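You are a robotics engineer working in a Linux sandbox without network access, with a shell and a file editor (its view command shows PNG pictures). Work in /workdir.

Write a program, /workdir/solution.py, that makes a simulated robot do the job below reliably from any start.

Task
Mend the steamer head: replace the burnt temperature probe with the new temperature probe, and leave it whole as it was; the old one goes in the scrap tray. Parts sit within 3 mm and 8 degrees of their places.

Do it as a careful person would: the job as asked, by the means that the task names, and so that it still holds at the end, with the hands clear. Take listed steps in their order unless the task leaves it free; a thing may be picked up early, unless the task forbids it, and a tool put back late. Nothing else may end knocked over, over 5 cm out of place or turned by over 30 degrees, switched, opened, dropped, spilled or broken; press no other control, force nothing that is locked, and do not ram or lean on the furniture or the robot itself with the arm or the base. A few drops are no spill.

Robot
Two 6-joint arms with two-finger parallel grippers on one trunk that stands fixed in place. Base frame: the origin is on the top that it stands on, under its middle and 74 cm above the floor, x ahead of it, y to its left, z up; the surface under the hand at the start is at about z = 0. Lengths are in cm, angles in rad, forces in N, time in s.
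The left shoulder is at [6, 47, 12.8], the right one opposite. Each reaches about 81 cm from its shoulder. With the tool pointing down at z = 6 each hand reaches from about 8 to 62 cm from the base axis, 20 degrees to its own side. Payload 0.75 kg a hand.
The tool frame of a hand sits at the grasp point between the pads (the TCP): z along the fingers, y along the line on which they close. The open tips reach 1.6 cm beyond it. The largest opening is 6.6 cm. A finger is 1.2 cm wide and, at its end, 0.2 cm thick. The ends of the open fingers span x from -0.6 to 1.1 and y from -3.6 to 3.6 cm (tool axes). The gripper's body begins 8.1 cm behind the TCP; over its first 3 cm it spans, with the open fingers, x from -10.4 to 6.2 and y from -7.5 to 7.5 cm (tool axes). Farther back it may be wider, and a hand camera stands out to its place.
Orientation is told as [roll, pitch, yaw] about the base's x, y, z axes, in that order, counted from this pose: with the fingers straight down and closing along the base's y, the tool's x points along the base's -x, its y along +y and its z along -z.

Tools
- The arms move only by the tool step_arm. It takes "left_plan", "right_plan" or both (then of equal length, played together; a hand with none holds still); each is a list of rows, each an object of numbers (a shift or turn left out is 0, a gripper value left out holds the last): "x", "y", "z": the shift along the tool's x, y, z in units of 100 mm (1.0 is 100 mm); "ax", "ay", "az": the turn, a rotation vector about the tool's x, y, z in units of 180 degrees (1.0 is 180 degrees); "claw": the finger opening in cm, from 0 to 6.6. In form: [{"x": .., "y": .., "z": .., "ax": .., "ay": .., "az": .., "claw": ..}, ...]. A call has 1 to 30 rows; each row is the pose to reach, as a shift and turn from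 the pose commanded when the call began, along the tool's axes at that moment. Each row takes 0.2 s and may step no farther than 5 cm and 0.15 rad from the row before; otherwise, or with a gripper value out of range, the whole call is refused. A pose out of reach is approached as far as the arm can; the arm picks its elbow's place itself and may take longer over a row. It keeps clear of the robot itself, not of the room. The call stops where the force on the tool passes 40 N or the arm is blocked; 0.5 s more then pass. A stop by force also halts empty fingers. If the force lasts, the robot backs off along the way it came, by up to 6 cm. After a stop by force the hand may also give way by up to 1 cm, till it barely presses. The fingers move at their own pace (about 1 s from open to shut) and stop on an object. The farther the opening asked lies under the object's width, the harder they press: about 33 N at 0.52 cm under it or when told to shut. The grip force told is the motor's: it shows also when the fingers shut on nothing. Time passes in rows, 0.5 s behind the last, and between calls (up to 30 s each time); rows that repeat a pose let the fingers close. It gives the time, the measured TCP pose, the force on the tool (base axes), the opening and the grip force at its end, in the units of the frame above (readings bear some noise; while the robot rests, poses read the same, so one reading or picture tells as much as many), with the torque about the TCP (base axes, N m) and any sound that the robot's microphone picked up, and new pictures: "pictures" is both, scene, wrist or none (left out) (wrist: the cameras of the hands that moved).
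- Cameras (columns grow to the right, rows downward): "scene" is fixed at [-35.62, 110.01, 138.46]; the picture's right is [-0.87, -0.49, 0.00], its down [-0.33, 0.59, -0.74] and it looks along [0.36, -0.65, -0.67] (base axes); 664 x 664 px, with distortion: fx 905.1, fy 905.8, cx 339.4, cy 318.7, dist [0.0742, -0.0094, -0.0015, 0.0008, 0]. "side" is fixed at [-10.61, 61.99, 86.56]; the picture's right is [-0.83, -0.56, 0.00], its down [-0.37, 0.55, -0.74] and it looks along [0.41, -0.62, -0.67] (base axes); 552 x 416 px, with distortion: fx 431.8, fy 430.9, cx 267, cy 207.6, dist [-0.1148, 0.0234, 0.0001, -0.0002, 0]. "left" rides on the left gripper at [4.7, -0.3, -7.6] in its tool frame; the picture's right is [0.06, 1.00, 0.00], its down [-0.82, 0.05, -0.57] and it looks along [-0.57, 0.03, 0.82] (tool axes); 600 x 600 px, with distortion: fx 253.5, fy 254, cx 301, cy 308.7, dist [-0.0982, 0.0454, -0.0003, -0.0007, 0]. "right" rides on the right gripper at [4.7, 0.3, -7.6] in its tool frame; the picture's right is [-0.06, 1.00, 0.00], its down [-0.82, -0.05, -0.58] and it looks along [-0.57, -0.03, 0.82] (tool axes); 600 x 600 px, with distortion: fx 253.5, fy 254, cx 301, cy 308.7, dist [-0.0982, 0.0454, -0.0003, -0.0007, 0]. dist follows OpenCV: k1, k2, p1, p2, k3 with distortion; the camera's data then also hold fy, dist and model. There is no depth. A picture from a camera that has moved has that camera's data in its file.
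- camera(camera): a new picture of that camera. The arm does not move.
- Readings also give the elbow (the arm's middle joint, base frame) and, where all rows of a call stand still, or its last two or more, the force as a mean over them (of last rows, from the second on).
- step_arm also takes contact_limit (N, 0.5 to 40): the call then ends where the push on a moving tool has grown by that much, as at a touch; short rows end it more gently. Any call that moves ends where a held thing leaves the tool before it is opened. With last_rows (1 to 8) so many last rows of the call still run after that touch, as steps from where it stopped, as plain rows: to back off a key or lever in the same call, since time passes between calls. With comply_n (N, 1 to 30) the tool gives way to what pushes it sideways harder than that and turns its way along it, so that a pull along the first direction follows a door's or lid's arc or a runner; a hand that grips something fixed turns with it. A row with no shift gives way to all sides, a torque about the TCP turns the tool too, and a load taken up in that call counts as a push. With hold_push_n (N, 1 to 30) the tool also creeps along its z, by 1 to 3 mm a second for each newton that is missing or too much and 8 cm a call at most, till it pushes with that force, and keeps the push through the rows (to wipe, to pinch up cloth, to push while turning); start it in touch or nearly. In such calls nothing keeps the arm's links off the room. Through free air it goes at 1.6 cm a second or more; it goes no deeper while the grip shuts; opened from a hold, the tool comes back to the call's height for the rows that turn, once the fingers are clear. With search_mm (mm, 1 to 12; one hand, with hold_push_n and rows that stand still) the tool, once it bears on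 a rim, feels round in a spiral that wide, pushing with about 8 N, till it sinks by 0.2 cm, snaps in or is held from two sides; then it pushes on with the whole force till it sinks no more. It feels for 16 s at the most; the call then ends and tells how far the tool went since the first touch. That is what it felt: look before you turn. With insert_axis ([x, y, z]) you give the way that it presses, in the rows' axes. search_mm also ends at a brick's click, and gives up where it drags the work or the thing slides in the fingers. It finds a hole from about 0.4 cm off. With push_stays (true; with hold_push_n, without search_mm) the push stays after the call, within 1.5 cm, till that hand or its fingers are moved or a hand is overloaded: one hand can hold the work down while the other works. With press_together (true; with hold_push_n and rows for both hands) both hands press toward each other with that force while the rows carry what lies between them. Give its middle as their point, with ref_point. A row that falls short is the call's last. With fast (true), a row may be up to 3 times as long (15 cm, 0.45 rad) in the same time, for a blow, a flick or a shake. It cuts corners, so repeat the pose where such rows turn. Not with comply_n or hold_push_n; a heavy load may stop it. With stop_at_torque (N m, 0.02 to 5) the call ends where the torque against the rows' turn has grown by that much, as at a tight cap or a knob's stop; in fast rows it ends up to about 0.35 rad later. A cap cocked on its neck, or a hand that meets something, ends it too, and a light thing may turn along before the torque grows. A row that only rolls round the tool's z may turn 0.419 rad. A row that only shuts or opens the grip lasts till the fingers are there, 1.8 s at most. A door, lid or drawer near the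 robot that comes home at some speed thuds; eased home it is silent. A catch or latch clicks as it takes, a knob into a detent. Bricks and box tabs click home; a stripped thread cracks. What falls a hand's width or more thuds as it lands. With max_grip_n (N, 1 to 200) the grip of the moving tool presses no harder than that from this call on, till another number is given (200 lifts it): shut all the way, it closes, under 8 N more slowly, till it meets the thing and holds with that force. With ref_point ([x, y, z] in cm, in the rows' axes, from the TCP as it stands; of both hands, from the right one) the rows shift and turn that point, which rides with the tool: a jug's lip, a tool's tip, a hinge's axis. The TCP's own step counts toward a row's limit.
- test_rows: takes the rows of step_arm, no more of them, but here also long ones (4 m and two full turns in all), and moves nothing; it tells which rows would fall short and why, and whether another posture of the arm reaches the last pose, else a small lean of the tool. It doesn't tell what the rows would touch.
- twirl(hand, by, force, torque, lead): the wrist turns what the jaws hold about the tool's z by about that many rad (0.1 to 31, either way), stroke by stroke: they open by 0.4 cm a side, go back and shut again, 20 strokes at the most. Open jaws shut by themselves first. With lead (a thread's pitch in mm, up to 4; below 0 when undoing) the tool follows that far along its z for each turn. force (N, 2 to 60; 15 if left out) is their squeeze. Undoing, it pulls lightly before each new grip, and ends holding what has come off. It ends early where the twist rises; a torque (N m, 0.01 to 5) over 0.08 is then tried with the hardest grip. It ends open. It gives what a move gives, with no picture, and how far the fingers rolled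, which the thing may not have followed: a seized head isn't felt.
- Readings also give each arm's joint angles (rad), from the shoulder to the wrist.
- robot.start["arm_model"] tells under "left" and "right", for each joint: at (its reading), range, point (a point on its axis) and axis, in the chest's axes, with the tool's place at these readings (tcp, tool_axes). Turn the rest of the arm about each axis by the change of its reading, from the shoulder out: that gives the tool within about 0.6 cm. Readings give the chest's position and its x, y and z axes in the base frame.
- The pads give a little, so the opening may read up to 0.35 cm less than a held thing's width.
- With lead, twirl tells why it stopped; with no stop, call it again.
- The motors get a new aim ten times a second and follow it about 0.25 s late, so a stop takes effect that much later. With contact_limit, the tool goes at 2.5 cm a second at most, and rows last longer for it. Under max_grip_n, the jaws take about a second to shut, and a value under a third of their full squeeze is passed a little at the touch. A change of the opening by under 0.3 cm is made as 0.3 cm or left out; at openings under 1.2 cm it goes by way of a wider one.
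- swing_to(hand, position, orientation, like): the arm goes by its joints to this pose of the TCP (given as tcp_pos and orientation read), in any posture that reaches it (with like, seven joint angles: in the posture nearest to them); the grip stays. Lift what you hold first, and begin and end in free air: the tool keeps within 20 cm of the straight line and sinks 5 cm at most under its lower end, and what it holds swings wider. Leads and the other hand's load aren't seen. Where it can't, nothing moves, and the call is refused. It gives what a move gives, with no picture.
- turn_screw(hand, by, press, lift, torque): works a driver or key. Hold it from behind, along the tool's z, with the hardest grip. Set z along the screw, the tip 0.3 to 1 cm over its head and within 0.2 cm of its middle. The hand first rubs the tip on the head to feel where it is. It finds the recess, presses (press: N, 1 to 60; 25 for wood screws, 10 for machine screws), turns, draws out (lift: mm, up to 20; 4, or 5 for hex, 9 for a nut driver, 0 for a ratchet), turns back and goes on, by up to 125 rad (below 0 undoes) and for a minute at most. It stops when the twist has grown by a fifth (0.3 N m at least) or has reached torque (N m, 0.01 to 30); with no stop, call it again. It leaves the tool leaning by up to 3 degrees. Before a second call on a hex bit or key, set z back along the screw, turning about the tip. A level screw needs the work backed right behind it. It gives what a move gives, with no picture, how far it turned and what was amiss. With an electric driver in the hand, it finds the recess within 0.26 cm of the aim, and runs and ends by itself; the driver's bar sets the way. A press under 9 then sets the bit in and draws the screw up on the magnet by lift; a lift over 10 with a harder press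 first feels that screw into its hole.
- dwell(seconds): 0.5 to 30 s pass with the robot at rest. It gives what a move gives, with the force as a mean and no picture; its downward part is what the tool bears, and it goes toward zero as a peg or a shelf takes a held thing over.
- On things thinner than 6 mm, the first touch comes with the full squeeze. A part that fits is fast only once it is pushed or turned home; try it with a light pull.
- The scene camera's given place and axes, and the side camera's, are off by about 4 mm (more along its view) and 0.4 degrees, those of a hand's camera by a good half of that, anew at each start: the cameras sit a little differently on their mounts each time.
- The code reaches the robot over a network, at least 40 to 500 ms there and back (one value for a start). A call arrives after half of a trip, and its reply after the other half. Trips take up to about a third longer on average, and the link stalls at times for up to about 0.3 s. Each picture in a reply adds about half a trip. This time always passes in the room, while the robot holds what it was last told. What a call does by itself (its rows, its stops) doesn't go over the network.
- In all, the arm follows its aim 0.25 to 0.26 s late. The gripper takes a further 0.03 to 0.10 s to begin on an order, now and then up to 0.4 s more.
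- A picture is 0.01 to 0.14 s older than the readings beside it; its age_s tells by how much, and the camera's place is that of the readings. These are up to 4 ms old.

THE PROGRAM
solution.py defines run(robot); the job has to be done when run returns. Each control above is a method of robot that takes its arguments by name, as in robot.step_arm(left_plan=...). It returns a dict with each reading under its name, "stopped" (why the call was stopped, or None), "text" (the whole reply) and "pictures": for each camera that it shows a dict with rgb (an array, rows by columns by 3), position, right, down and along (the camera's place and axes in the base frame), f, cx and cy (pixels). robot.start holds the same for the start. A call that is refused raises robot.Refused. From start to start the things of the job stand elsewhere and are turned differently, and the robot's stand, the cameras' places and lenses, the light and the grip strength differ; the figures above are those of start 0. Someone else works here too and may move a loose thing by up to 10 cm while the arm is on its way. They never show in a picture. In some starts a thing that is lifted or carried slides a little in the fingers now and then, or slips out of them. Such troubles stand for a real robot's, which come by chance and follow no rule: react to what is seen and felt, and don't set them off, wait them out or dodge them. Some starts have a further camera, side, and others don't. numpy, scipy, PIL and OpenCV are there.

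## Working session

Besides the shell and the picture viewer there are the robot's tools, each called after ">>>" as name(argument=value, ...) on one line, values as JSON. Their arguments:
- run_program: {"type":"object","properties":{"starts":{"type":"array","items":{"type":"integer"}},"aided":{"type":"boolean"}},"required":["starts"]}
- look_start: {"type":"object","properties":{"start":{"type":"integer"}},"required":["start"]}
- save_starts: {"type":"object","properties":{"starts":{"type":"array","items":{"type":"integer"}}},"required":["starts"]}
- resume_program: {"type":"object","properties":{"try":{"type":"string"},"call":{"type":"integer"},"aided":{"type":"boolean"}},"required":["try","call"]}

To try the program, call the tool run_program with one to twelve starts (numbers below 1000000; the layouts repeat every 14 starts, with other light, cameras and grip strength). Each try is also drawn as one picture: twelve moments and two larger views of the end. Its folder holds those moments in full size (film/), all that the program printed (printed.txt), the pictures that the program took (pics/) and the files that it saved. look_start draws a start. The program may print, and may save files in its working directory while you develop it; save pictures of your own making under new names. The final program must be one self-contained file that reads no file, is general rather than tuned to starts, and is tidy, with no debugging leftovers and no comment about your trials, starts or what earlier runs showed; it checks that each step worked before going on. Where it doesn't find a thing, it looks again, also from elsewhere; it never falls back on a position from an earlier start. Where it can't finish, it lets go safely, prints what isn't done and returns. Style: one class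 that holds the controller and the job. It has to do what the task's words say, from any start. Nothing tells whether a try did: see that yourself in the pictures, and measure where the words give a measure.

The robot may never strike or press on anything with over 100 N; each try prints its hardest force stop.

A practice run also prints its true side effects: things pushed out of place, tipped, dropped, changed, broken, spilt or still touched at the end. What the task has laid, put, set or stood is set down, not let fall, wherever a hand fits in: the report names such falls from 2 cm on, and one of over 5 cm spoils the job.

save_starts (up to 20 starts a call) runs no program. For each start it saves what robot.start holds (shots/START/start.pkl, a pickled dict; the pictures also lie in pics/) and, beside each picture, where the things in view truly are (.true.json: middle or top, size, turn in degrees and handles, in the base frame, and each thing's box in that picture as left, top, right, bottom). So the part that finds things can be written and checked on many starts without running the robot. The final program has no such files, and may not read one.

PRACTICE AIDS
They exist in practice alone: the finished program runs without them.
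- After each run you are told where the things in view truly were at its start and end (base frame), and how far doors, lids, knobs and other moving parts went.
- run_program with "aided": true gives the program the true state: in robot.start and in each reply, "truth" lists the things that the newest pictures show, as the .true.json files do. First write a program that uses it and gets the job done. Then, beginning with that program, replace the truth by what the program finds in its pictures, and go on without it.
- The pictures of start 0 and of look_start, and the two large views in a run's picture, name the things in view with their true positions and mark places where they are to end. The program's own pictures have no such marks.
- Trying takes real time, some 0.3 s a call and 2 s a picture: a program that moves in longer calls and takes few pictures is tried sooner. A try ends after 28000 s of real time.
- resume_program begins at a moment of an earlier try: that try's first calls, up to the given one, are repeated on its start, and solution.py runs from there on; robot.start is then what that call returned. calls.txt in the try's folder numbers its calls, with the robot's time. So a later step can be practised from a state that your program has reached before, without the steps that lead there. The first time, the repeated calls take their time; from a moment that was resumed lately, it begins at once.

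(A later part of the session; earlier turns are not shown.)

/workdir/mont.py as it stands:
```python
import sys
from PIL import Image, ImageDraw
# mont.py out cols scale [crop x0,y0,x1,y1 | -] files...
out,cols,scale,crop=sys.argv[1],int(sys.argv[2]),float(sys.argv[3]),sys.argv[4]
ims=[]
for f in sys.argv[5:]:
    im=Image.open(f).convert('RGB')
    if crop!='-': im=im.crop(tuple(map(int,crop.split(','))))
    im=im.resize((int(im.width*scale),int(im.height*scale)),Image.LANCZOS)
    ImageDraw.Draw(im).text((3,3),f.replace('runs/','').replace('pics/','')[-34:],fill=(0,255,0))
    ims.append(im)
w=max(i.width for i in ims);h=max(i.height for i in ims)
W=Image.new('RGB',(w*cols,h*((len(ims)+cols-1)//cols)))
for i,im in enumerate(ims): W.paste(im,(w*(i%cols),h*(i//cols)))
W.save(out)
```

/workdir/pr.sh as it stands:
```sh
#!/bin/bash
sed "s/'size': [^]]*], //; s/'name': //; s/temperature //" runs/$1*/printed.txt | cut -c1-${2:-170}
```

>>> run_program(starts=[2,3,4,5], aided=true)

```text
start 2: the program ran to its end; ended at 78 s after 40 calls; force stops 0; side effects: none; picture: runs/006_start2/film.png
truly, at the start (base frame, cm): new temperature probe middle [21.2, -1.0, 2.4], turned -82.0 degrees; head cover middle [31.6, -20.7, 6.7], turned -90.0 degrees; head scrap top [24.7, -41.6, 0.4], turned -83.0 degrees; machine base middle [35.1, 45.0, 2.3], turned -90.0 degrees; wiring chart middle [63.5, 45.0, 13.3], turned -90.0 degrees; red lead middle [36.9, 24.6, 0.3]; red plug middle [28.0, 26.6, 0.7], turned 90.0 degrees; scrap tray middle [24.7, -41.6, 1.1], turned -83.0 degrees; red plug middle [28.0, 22.4, 0.7], turned 90.0 degrees; steamer head leaflet middle [54.1, -29.1, 13.3], turned -102.0 degrees; green plug middle [28.0, 18.1, 0.7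], turned 90.0 degrees; green lead middle [36.9, 16.0, 0.3]; green plug middle [28.0, 13.9, 0.7], turned 90.0 degrees
truly, at the end (base frame, cm): new temperature probe middle [21.2, -1.0, 2.4], turned -82.0 degrees; contact cap middle [31.2, -18.1, 3.8], turned -90.0 degrees; head cover middle [14.6, -20.6, 2.2], turned -91.0 degrees; burnt temperature probe middle [31.6, -21.0, 3.8], turned -88.0 degrees; head scrap top [24.7, -41.6, 0.4], turned -83.0 degrees; brown probe wire middle [33.5, -15.6, 4.5]; red probe wire middle [29.2, -15.3, 4.2]; machine base middle [35.1, 45.0, 2.3], turned -90.0 degrees; probe holder middle [38.2, 2.8, 1.2], turned -55.0 degrees; steamer head leaflet middle [54.1, -29.1, 13.3], turned -102.0 degrees; scrap tray middle [24.7, -41.6, 1.1], turned -83.0 degrees; wiring chart middle [63.5, 45.0, 13.3], turned -90.0 degrees; red lead middle [36.9, 24.6, 0.3]; red plug middle [28.0, 26.6, 0.7], turned 90.0 degrees; red plug middle [28.0, 22.4, 0.7], turned 90.0 degrees; green plug middle [28.0, 13.9, 0.7], turned 90.0 degrees
2 32.7 stop None
lift t 50.7 pos [ 31.68 -21.05   7.61] d [ 0.08 -0.15 -0.79] dR [-1.09  0.51  0.18] F [5.5, 4.2, -6.6] T [0.27, -0.22, 0.03] open 2.02 33.8 stop None
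lift t 53.1 pos [ 31.35 -21.07  10.7 ] d [-0.25 -0.37 -0.9 ] dR [-1.66  1.08  0.28] F [0.6, -0.5, -4.7] T [0.11, -0.19, 0.07] open 2.02 32.7 stop None
      {'name': 'contact cap', 'centre': [31.0, -21.0, 8.6], 'size': [3.4, 3.0, 4.0], 'yaw': -90.0, 'tilt': 2, 'foot_top_z': [6.6, 10.6]}
SPOT (31.6, -17.9, 0)
fwd t 55.5 pos [ 31.34 -17.72  11.  ] d [-0.26 -0.32 -0.2 ] dR [-0.92  0.28  0.24] F [-3.0, -4.4, -2.3] T [0.09, -0.15, 0.06] open 2.02 32.7 stop None
down t 58.2 pos [ 31.58 -17.42   7.29] d [-0.02 -0.02  0.29] dR [-0.52 -0.12  0.3 ] F [0.0, 0.5, 2.2] T [-0.19, 0.07, 0.02] open 2.02 32.8 stop None
      {'name': 'contact cap', 'centre': [31.3, -17.3, 5.2], 'size': [3.4, 3.0, 4.0], 'yaw': -90.0, 'tilt': 3, 'foot_top_z': [3.1, 7.3]}
down t 61.3 pos [ 31.65 -17.53   5.45] d [-0.25  0.22  2.45] dR [-0.52 -0.    0.47] F [-1.1, -2.5, -2.0] T [0.1, -0.16, 0.03] open 2.0 33.1 stop stopped in row 12 (right hand): the force on the tool changed by as much as was asked; the commanded pose now lies on the row's line, as far along as the tool got
      {'name': 'contact cap', 'centre': [31.3, -17.4, 3.3], 'size': [3.4, 3.0, 4.0], 'yaw': -90.0, 'tilt': 2, 'foot_top_z': [1.3, 5.4]}
open t 63.3 pos [ 31.48 -17.64   5.45] d [-0.17 -0.11  0.  ] dR [-0.29  0.51 -0.06] F [-2.7, -2.5, -0.8] T [0.11, -0.17, 0.05] open 3.4 0.0 stop None
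      {'name': 'contact cap', 'centre': [31.2, -18.1, 3.8], 'size': [3.4, 3.0, 4.0], 'yaw': -90.0, 'tilt': 23, 'foot_top_z': [1.3, 6.3]}
up t 66.7 pos [ 31.27 -18.11  10.19] d [-0.33 -0.21 -0.81] dR [-1.21  1.31 -0.2 ] F [-1.2, 0.0, -4.8] T [0.11, -0.15, -0.01] open 3.4 0.1 stop None
      {'name': 'contact cap', 'centre': [31.2, -18.1, 3.8], 'size': [3.4, 3.0, 4.0], 'yaw': -90.0, 'tilt': 23, 'foot_top_z': [1.3, 6.3]}
look t 75.6 pos [ 31.48 -18.9   10.71] d [-0.12  0.1  -0.29] dR [-0.8   1.2   0.18] F [5.1, 5.8, 0.4] T [-0.14, 0.17, -0.02] open 6.6 0.1 stop None
      {'name': 'contact cap', 'centre': [31.2, -18.1, 3.8], 'size': [3.4, 3.0, 4.0], 'yaw': -90.0, 'tilt': 23, 'foot_top_z': [1.3, 6.3]}
look t 77.6 pos [ 31.69 -19.11   8.91] d [ 0.09 -0.11 -0.09] dR [-0.57  0.75 -0.67] F [2.7, 6.4, -0.5] T [-0.16, 0.06, -0.14] open 6.6 0.1 stop None
      {'name': 'contact cap', 'centre': [31.2, -18.1, 3.8], 'size': [3.4, 3.0, 4.0], 'yaw': -90.0, 'tilt': 23, 'foot_top_z': [1.3, 6.3]}

start 3: the program ran to its end; ended at 82 s after 40 calls; force stops 0; side effects: none; picture: runs/006_start3/film.png
truly, at the start (base frame, cm): new temperature probe middle [25.8, 10.0, 2.4], turned -74.0 degrees; head cover middle [31.6, -20.7, 6.7], turned -90.0 degrees; head scrap top [23.5, -42.1, 0.4], turned -102.0 degrees; machine base middle [35.1, 45.0, 2.3], turned -90.0 degrees; scrap tray middle [23.5, -42.1, 1.1], turned -102.0 degrees; wiring chart middle [63.5, 45.0, 13.3], turned -90.0 degrees; steamer head leaflet middle [58.0, -32.4, 13.3], turned -88.0 degrees; red lead middle [36.9, 24.5, 0.3]; red plug middle [28.0, 26.6, 0.7], turned 90.0 degrees; red plug middle [28.0, 22.4, 0.7], turned 90.0 degrees; green plug middle [28.0, 18.1, 0.7], turned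 90.0 degrees; green lead middle [36.9, 16.0, 0.3]; green plug middle [28.0, 13.9, 0.7], turned 90.0 degrees
truly, at the end (base frame, cm): new temperature probe middle [25.8, 10.0, 2.4], turned -74.0 degrees; contact cap middle [28.0, -23.3, 3.4], turned -110.0 degrees; head cover middle [15.0, -20.6, 2.2], turned -93.0 degrees; burnt temperature probe middle [31.6, -21.0, 3.8], turned -88.0 degrees; head scrap top [23.5, -42.1, 0.4], turned -102.0 degrees; brown probe wire middle [31.7, -18.3, 3.9]; red probe wire middle [28.6, -17.5, 3.5]; probe holder middle [36.0, -0.5, 1.2], turned -124.0 degrees; machine base middle [35.1, 45.0, 2.3], turned -90.0 degrees; scrap tray middle [23.5, -42.1, 1.1], turned -102.0 degrees; wiring chart middle [63.5, 45.0, 13.3], turned -90.0 degrees; steamer head leaflet middle [58.0, -32.4, 13.3], turned -88.0 degrees; green plug middle [28.0, 13.9, 0.7], turned 90.0 degrees; red lead middle [36.9, 24.5, 0.3]; red plug middle [28.0, 26.6, 0.7], turned 90.0 degrees; green lead middle [36.9, 16.0, 0.3]
 stop None
lift t 54.4 pos [ 31.61 -21.25   7.47] d [ 0.01 -0.35 -0.93] dR [-0.91  0.69 -0.51] F [4.0, 2.6, -6.7] T [0.2, -0.22, 0.01] open 2.02 33.3 stop None
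lift t 56.9 pos [ 31.34 -21.24  10.54] d [-0.26 -0.54 -1.06] dR [-1.48  1.21 -0.46] F [1.3, 1.0, -5.6] T [0.09, -0.17, 0.0] open 2.02 32.7 stop None
      {'name': 'contact cap', 'centre': [31.1, -21.0, 8.5], 'size': [3.4, 3.0, 4.0], 'yaw': -91.0, 'tilt': 1, 'foot_top_z': [6.5, 10.5]}
SPOT (28.2, -23.8, -20)
fwd t 59.4 pos [ 28.16 -20.93  10.67] d [-0.04 -0.23 -0.53] dR [-1.11  0.96 -0.28] F [4.7, 7.0, 0.4] T [-0.22, 0.1, 0.06] open 2.02 32.9 stop None
down t 62.5 pos [ 28.06 -23.43   6.85] d [-0.14 -0.13 -0.15] dR [-0.74  0.82 -0.1 ] F [3.2, 3.7, -0.5] T [-0.15, 0.07, 0.04] open 2.02 33.3 stop None
      {'name': 'contact cap', 'centre': [27.9, -23.1, 4.8], 'size': [3.4, 3.0, 4.0], 'yaw': -111.0, 'tilt': 1, 'foot_top_z': [2.8, 6.8]}
down t 65.7 pos [ 28.21 -23.63   5.4 ] d [-0.29  0.12  2.4 ] dR [-0.28  0.41 -0.1 ] F [-0.7, -0.3, -1.7] T [0.22, -0.11, -0.05] open 2.02 33.1 stop stopped in row 12 (right hand): the force on the tool changed by as much as was asked; the commanded pose now lies on the row's line, as far along as the tool got
      {'name': 'contact cap', 'centre': [28.0, -23.3, 3.3], 'size': [3.4, 3.0, 4.0], 'yaw': -112.0, 'tilt': 1, 'foot_top_z': [1.3, 5.3]}
open t 67.8 pos [ 28.58 -23.89   5.44] d [ 0.37 -0.26  0.04] dR [-0.1  -0.27 -0.8 ] F [2.9, -0.1, -1.7] T [0.21, -0.19, -0.06] open 3.38 0.1 stop None
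      {'name': 'contact cap', 'centre': [28.0, -23.3, 3.4], 'size': [3.4, 3.0, 4.0], 'yaw': -110.0, 'tilt': 5, 'foot_top_z': [1.3, 5.5]}
up t 71.3 pos [ 27.94 -24.14  10.33] d [-0.26 -0.34 -0.67] dR [-1.14  0.72 -0.29] F [0.2, -0.2, -4.5] T [0.12, -0.18, 0.02] open 3.43 0.1 stop None
      {'name': 'contact cap', 'centre': [28.0, -23.3, 3.4], 'size': [3.4, 3.0, 4.0], 'yaw': -110.0, 'tilt': 5, 'foot_top_z': [1.3, 5.5]}
look t 79.9 pos [ 31.43 -19.34  10.99] d [-0.17 -0.34 -0.01] dR [-0.11  0.11 -0.23] F [-4.3, -5.0, -2.1] T [0.2, -0.11, -0.01] open 6.59 0.0 stop None
      {'name': 'contact cap', 'centre': [28.0, -23.3, 3.4], 'size': [3.4, 3.0, 4.0], 'yaw': -110.0, 'tilt': 5, 'foot_top_z': [1.3, 5.5]}
look t 82.0 pos [ 31.66 -19.2    8.78] d [ 0.06 -0.2  -0.22] dR [-0.9   0.4  -0.73] F [2.4, 5.8, -1.1] T [-0.13, 0.07, -0.18] open 6.59 0.1 stop None
      {'name': 'contact cap', 'centre': [28.0, -23.3, 3.4], 'size': [3.4, 3.0, 4.0], 'yaw': -110.0, 'tilt': 5, 'foot_top_z': [1.3, 5.5]}

start 4: the program ran to its end; ended at 84 s after 40 calls; force stops 0; side effects: none; picture: runs/006_start4/film.png
truly, at the start (base frame, cm): new temperature probe middle [41.2, 6.6, 2.4], turned -79.0 degrees; head cover middle [31.6, -20.7, 6.7], turned -90.0 degrees; head scrap top [26.5, -44.4, 0.4], turned -53.0 degrees; machine base middle [35.1, 45.0, 2.3], turned -90.0 degrees; scrap tray middle [26.5, -44.4, 1.1], turned -53.0 degrees; wiring chart middle [63.5, 45.0, 13.3], turned -90.0 degrees; red lead middle [36.9, 24.5, 0.3]; red plug middle [28.0, 26.6, 0.7], turned 90.0 degrees; red plug middle [28.0, 22.4, 0.7], turned 90.0 degrees; steamer head leaflet middle [56.7, -18.2, 13.3], turned -91.0 degrees; green plug middle [28.0, 18.1, 0.7], turned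 90.0 degrees; green lead middle [36.9, 16.0, 0.3]; green plug middle [28.0, 13.9, 0.7], turned 90.0 degrees
truly, at the end (base frame, cm): new temperature probe middle [41.2, 6.6, 2.4], turned -79.0 degrees; contact cap middle [31.7, -18.2, 3.8], turned -91.0 degrees; head cover middle [15.4, -20.6, 2.2], turned -89.0 degrees; burnt temperature probe middle [31.6, -21.1, 3.8], turned -96.0 degrees; head scrap top [26.5, -44.4, 0.4], turned -53.0 degrees; red probe wire middle [29.6, -15.5, 4.4]; brown probe wire middle [33.8, -15.5, 4.3]; probe holder middle [31.1, 0.3, 1.2], turned -108.0 degrees; steamer head leaflet middle [56.7, -18.2, 13.3], turned -91.0 degrees; machine base middle [35.1, 45.0, 2.3], turned -90.0 degrees; scrap tray middle [26.5, -44.4, 1.1], turned -53.0 degrees; wiring chart middle [63.5, 45.0, 13.3], turned -90.0 degrees; green plug middle [28.0, 13.9, 0.7], turned 90.0 degrees; red lead middle [36.9, 24.5, 0.3]; green lead middle [36.9, 16.0, 0.3]; red plug middle [28.0, 26.6, 0.7], turned 90.0 degrees
n 2.01 32.3 stop None
lift t 55.6 pos [ 31.4  -20.82   7.69] d [-0.2   0.08 -0.71] dR [-0.52  0.8   0.29] F [2.5, 3.4, -5.6] T [0.21, -0.18, 0.01] open 2.01 33.1 stop None
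lift t 58.1 pos [ 31.29 -20.83  10.79] d [-0.31 -0.13 -0.81] dR [-0.8   1.09  0.06] F [-0.4, 0.0, -4.5] T [0.18, -0.08, -0.02] open 2.01 32.7 stop None
      {'name': 'contact cap', 'centre': [31.4, -21.0, 8.5], 'size': [3.4, 3.0, 4.0], 'yaw': -90.0, 'tilt': 0, 'foot_top_z': [6.6, 10.5]}
SPOT (31.6, -17.6, 0)
fwd t 60.9 pos [ 31.54 -17.25  11.21] d [-0.06 -0.15  0.01] dR [-0.    0.17  0.07] F [-3.7, -5.4, -1.4] T [0.19, -0.04, -0.01] open 2.01 32.9 stop None
down t 63.8 pos [ 31.66 -16.98   7.48] d [0.06 0.12 0.48] dR [ 0.4  -0.11  0.01] F [0.6, 1.3, 3.1] T [-0.08, 0.17, 0.03] open 2.01 32.5 stop None
      {'name': 'contact cap', 'centre': [31.8, -17.1, 5.3], 'size': [3.4, 3.0, 4.0], 'yaw': -89.0, 'tilt': 2, 'foot_top_z': [3.2, 7.3]}
down t 67.1 pos [ 31.57 -16.99   5.56] d [0.17 0.36 2.56] dR [ 0.4  -0.23  0.01] F [1.8, 3.0, 3.0] T [-0.02, 0.08, -0.05] open 2.01 33.3 stop stopped in row 13 (right hand): the force on the tool changed by as much as was asked; the commanded pose now lies on the row's line, as far along as the tool got
      {'name': 'contact cap', 'centre': [31.7, -17.1, 3.3], 'size': [3.4, 3.0, 4.0], 'yaw': -89.0, 'tilt': 2, 'foot_top_z': [1.3, 5.4]}
open t 69.3 pos [ 31.52 -17.1    5.56] d [-0.05 -0.11  0.  ] dR [-0.29  0.23  0.  ] F [-1.4, -1.5, 1.0] T [0.11, -0.09, -0.03] open 3.4 0.0 stop None
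      {'name': 'contact cap', 'centre': [31.7, -18.1, 3.8], 'size': [3.4, 3.0, 4.0], 'yaw': -91.0, 'tilt': 24, 'foot_top_z': [1.3, 6.3]}
up t 72.8 pos [ 31.38 -17.91  10.23] d [-0.22 -0.31 -0.77] dR [-1.49  1.2   0.16] F [-0.4, 1.0, -4.4] T [0.08, -0.17, 0.01] open 3.4 0.1 stop None
      {'name': 'contact cap', 'centre': [31.7, -18.2, 3.8], 'size': [3.4, 3.0, 4.0], 'yaw': -91.0, 'tilt': 26, 'foot_top_z': [1.3, 6.4]}
look t 82.0 pos [ 31.69 -18.93  10.63] d [ 0.09  0.07 -0.37] dR [-0.69  0.91  0.69] F [5.3, 5.8, -0.4] T [-0.13, 0.02, 0.09] open 6.6 0.2 stop None
      {'name': 'contact cap', 'centre': [31.7, -18.2, 3.8], 'size': [3.4, 3.0, 4.0], 'yaw': -91.0, 'tilt': 26, 'foot_top_z': [1.3, 6.4]}
look t 84.2 pos [ 31.52 -19.09   8.74] d [-0.08 -0.09 -0.26] dR [-0.67  0.69 -0.16] F [2.1, 5.9, -0.9] T [-0.01, 0.05, -0.06] open 6.6 0.0 stop None
      {'name': 'contact cap', 'centre': [31.7, -18.2, 3.8], 'size': [3.4, 3.0, 4.0], 'yaw': -91.0, 'tilt': 26, 'foot_top_z': [1.3, 6.4]}

start 5: the program ran to its end; ended at 88 s after 40 calls; force stops 0; side effects: none; picture: runs/006_start5/film.png
truly, at the start (base frame, cm): new temperature probe middle [18.4, 5.9, 2.4], turned 158.0 degrees; head cover middle [31.6, -20.7, 6.7], turned -90.0 degrees; head scrap top [25.8, -42.5, 0.4], turned -66.0 degrees; machine base middle [35.1, 45.0, 2.3], turned -90.0 degrees; wiring chart middle [63.5, 45.0, 13.3], turned -90.0 degrees; red lead middle [36.9, 24.6, 0.3]; red plug middle [28.0, 26.6, 0.7], turned 90.0 degrees; red plug middle [28.0, 22.4, 0.7], turned 90.0 degrees; scrap tray middle [25.8, -42.5, 1.1], turned -66.0 degrees; green plug middle [28.0, 18.1, 0.7], turned 90.0 degrees; green lead middle [36.9, 16.0, 0.3]; green plug middle [28.0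, 13.9, 0.7], turned 90.0 degrees; steamer head leaflet middle [56.7, -18.4, 13.3], turned -96.0 degrees
truly, at the end (base frame, cm): new temperature probe middle [18.4, 5.9, 2.4], turned 158.0 degrees; contact cap middle [27.8, -17.6, 3.7], turned -150.0 degrees; head cover middle [15.0, -20.9, 2.2], turned -90.0 degrees; burnt temperature probe middle [31.6, -21.0, 3.8], turned -88.0 degrees; head scrap top [25.8, -42.5, 0.4], turned -66.0 degrees; brown probe wire middle [32.4, -16.8, 4.3]; red probe wire middle [29.1, -14.7, 4.2]; machine base middle [35.1, 45.0, 2.3], turned -90.0 degrees; probe holder middle [32.1, -0.6, 1.2], turned -80.0 degrees; steamer head leaflet middle [56.7, -18.4, 13.3], turned -96.0 degrees; scrap tray middle [25.8, -42.5, 1.1], turned -66.0 degrees; wiring chart middle [63.5, 45.0, 13.3], turned -90.0 degrees; red lead middle [36.9, 24.6, 0.3]; red plug middle [28.0, 26.6, 0.7], turned 90.0 degrees; red plug middle [28.0, 22.4, 0.7], turned 90.0 degrees; green plug middle [28.0, 13.9, 0.7], turned 90.0 degrees
 stop None
lift t 59.1 pos [ 31.58 -21.13   7.58] d [-0.02 -0.23 -0.82] dR [-0.63  0.57 -0.11] F [3.1, 2.9, -5.5] T [0.22, -0.18, -0.01] open 2.01 33.4 stop None
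lift t 61.7 pos [ 31.39 -21.06  10.64] d [-0.21 -0.36 -0.96] dR [-1.09  1.03  0.  ] F [0.7, 0.3, -4.9] T [0.14, -0.13, 0.0] open 2.01 32.7 stop None
      {'name': 'contact cap', 'centre': [31.2, -20.8, 8.5], 'size': [3.4, 3.0, 4.0], 'yaw': -90.0, 'tilt': 1, 'foot_top_z': [6.5, 10.5]}
SPOT (27.9, -17.5, -60)
fwd t 65.2 pos [ 27.83 -17.51  10.99] d [-0.07 -0.51 -0.21] dR [-0.55  0.61 -0.03] F [-2.9, -3.9, -0.8] T [-0.18, 0.09, 0.02] open 2.01 33.0 stop None
down t 68.2 pos [ 28.06 -17.04   7.3 ] d [ 0.16 -0.04  0.3 ] dR [ 0.1   0.06 -0.03] F [0.3, 0.5, 2.9] T [-0.21, 0.09, 0.02] open 2.01 33.3 stop None
      {'name': 'contact cap', 'centre': [28.2, -17.0, 5.2], 'size': [3.4, 3.0, 4.0], 'yaw': -150.0, 'tilt': 1, 'foot_top_z': [3.2, 7.2]}
down t 71.7 pos [ 28.19 -17.15   5.4 ] d [0.59 0.1  2.4 ] dR [ 0.45 -0.33 -0.49] F [0.0, -0.1, 1.8] T [0.05, -0.03, -0.05] open 2.01 33.1 stop stopped in row 13 (right hand): the force on the tool changed by as much as was asked; the commanded pose now lies on the row's line, as far along as the tool got
      {'name': 'contact cap', 'centre': [28.3, -17.1, 3.3], 'size': [3.4, 3.0, 4.0], 'yaw': -150.0, 'tilt': 1, 'foot_top_z': [1.3, 5.3]}
open t 74.0 pos [ 28.53 -17.41   5.4 ] d [ 0.34 -0.26  0.  ] dR [-0.22 -0.32 -0.23] F [1.3, -2.0, 0.4] T [-0.07, -0.06, -0.01] open 3.38 0.0 stop None
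      {'name': 'contact cap', 'centre': [27.8, -17.6, 3.7], 'size': [3.4, 3.0, 4.0], 'yaw': -150.0, 'tilt': 18, 'foot_top_z': [1.2, 6.2]}
up t 77.8 pos [ 27.86 -17.75  10.25] d [-0.04 -0.25 -0.75] dR [-0.9   0.54 -0.  ] F [0.7, -1.3, -4.1] T [0.09, -0.15, 0.01] open 3.41 0.1 stop None
      {'name': 'contact cap', 'centre': [27.8, -17.6, 3.7], 'size': [3.4, 3.0, 4.0], 'yaw': -150.0, 'tilt': 18, 'foot_top_z': [1.2, 6.2]}
look t 85.7 pos [ 31.41 -19.15  11.  ] d [-0.19 -0.15  0.  ] dR [-0.    0.11  0.4 ] F [-3.5, -4.8, -0.2] T [-0.03, 0.04, -0.03] open 6.6 0.1 stop None
      {'name': 'contact cap', 'centre': [27.8, -17.6, 3.7], 'size': [3.4, 3.0, 4.0], 'yaw': -150.0, 'tilt': 18, 'foot_top_z': [1.2, 6.2]}
look t 88.0 pos [ 31.77 -18.91   8.87] d [ 0.17  0.09 -0.13] dR [-0.19  0.17 -0.01] F [2.5, 5.0, -0.9] T [0.04, 0.03, 0.0] open 6.6 0.1 stop None
      {'name': 'contact cap', 'centre': [27.8, -17.6, 3.7], 'size': [3.4, 3.0, 4.0], 'yaw': -150.0, 'tilt': 18, 'foot_top_z': [1.2, 6.2]}
```

```bash
cd /workdir && python3 mont.py /tmp/m.png 4 1.25 140,130,460,430 $(for s in 2 3 4 5; do ls runs/006_start$s/pics/*right.png | tail -2 | head -1; done) $(for s in 2 3 4 5; do ls runs/006_start$s/pics/*right.png | tail -1; done); for s in 2 3 4 5; do ./pr.sh 006_start$s | grep -A1 -B1 "heard" | grep -v "^--" | awk '{printf "%s | ", substr($0,1,6) substr($0,index($0," F "),22)}'; echo; done; ls runs/006_start2/pics/*right.png | xargs -n1 basename | tr '\n' ' '
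```

```text
lift t F [4.2, 3.5, -4.5] T  |     he    heard pop | lift t F [4.4, 3.7, -5.9] T  | lift t F [2.3, 2.0, -3.2] T  |     he    heard pop | lift t F [4.7, 4.0, -5.2] T  | 
lift t F [2.1, 1.4, -4.8] T  |     he    heard pop | lift t F [3.9, 3.6, -5.6] T  | lift t F [5.4, 2.5, -4.8] T  |     he    heard pop | lift t F [4.0, 2.9, -3.1] T  | 
lift t F [-1.6, -0.1, -3.6]  |     he    heard pop | lift t F [-0.1, 1.7, -5.2] T | lift t F [-0.2, 2.0, -3.7] T |     he    heard pop | lift t F [0.5, 2.2, -4.1] T  | 
lift t F [2.9, 2.9, -5.8] T  |     he    heard pop | lift t F [2.5, 2.6, -6.2] T  | lift t F [4.3, 2.0, -4.9] T  |     he    heard pop | lift t F [3.0, 2.3, -6.2] T  | 
000_right.png 001_right.png 002_right.png 003_right.png 004_right.png 006_right.png 007_right.png 008_right.png 010_right.png 011_right.png 018_right.png 020_right.png 022_right.png 025_right.png 026_right.png 028_right.png 029_right.png 031_right.png 032_right.png 040_right.png 043_right.png 045_right.png 046_right.png 048_right.png 051_right.png 052_right.png 
```

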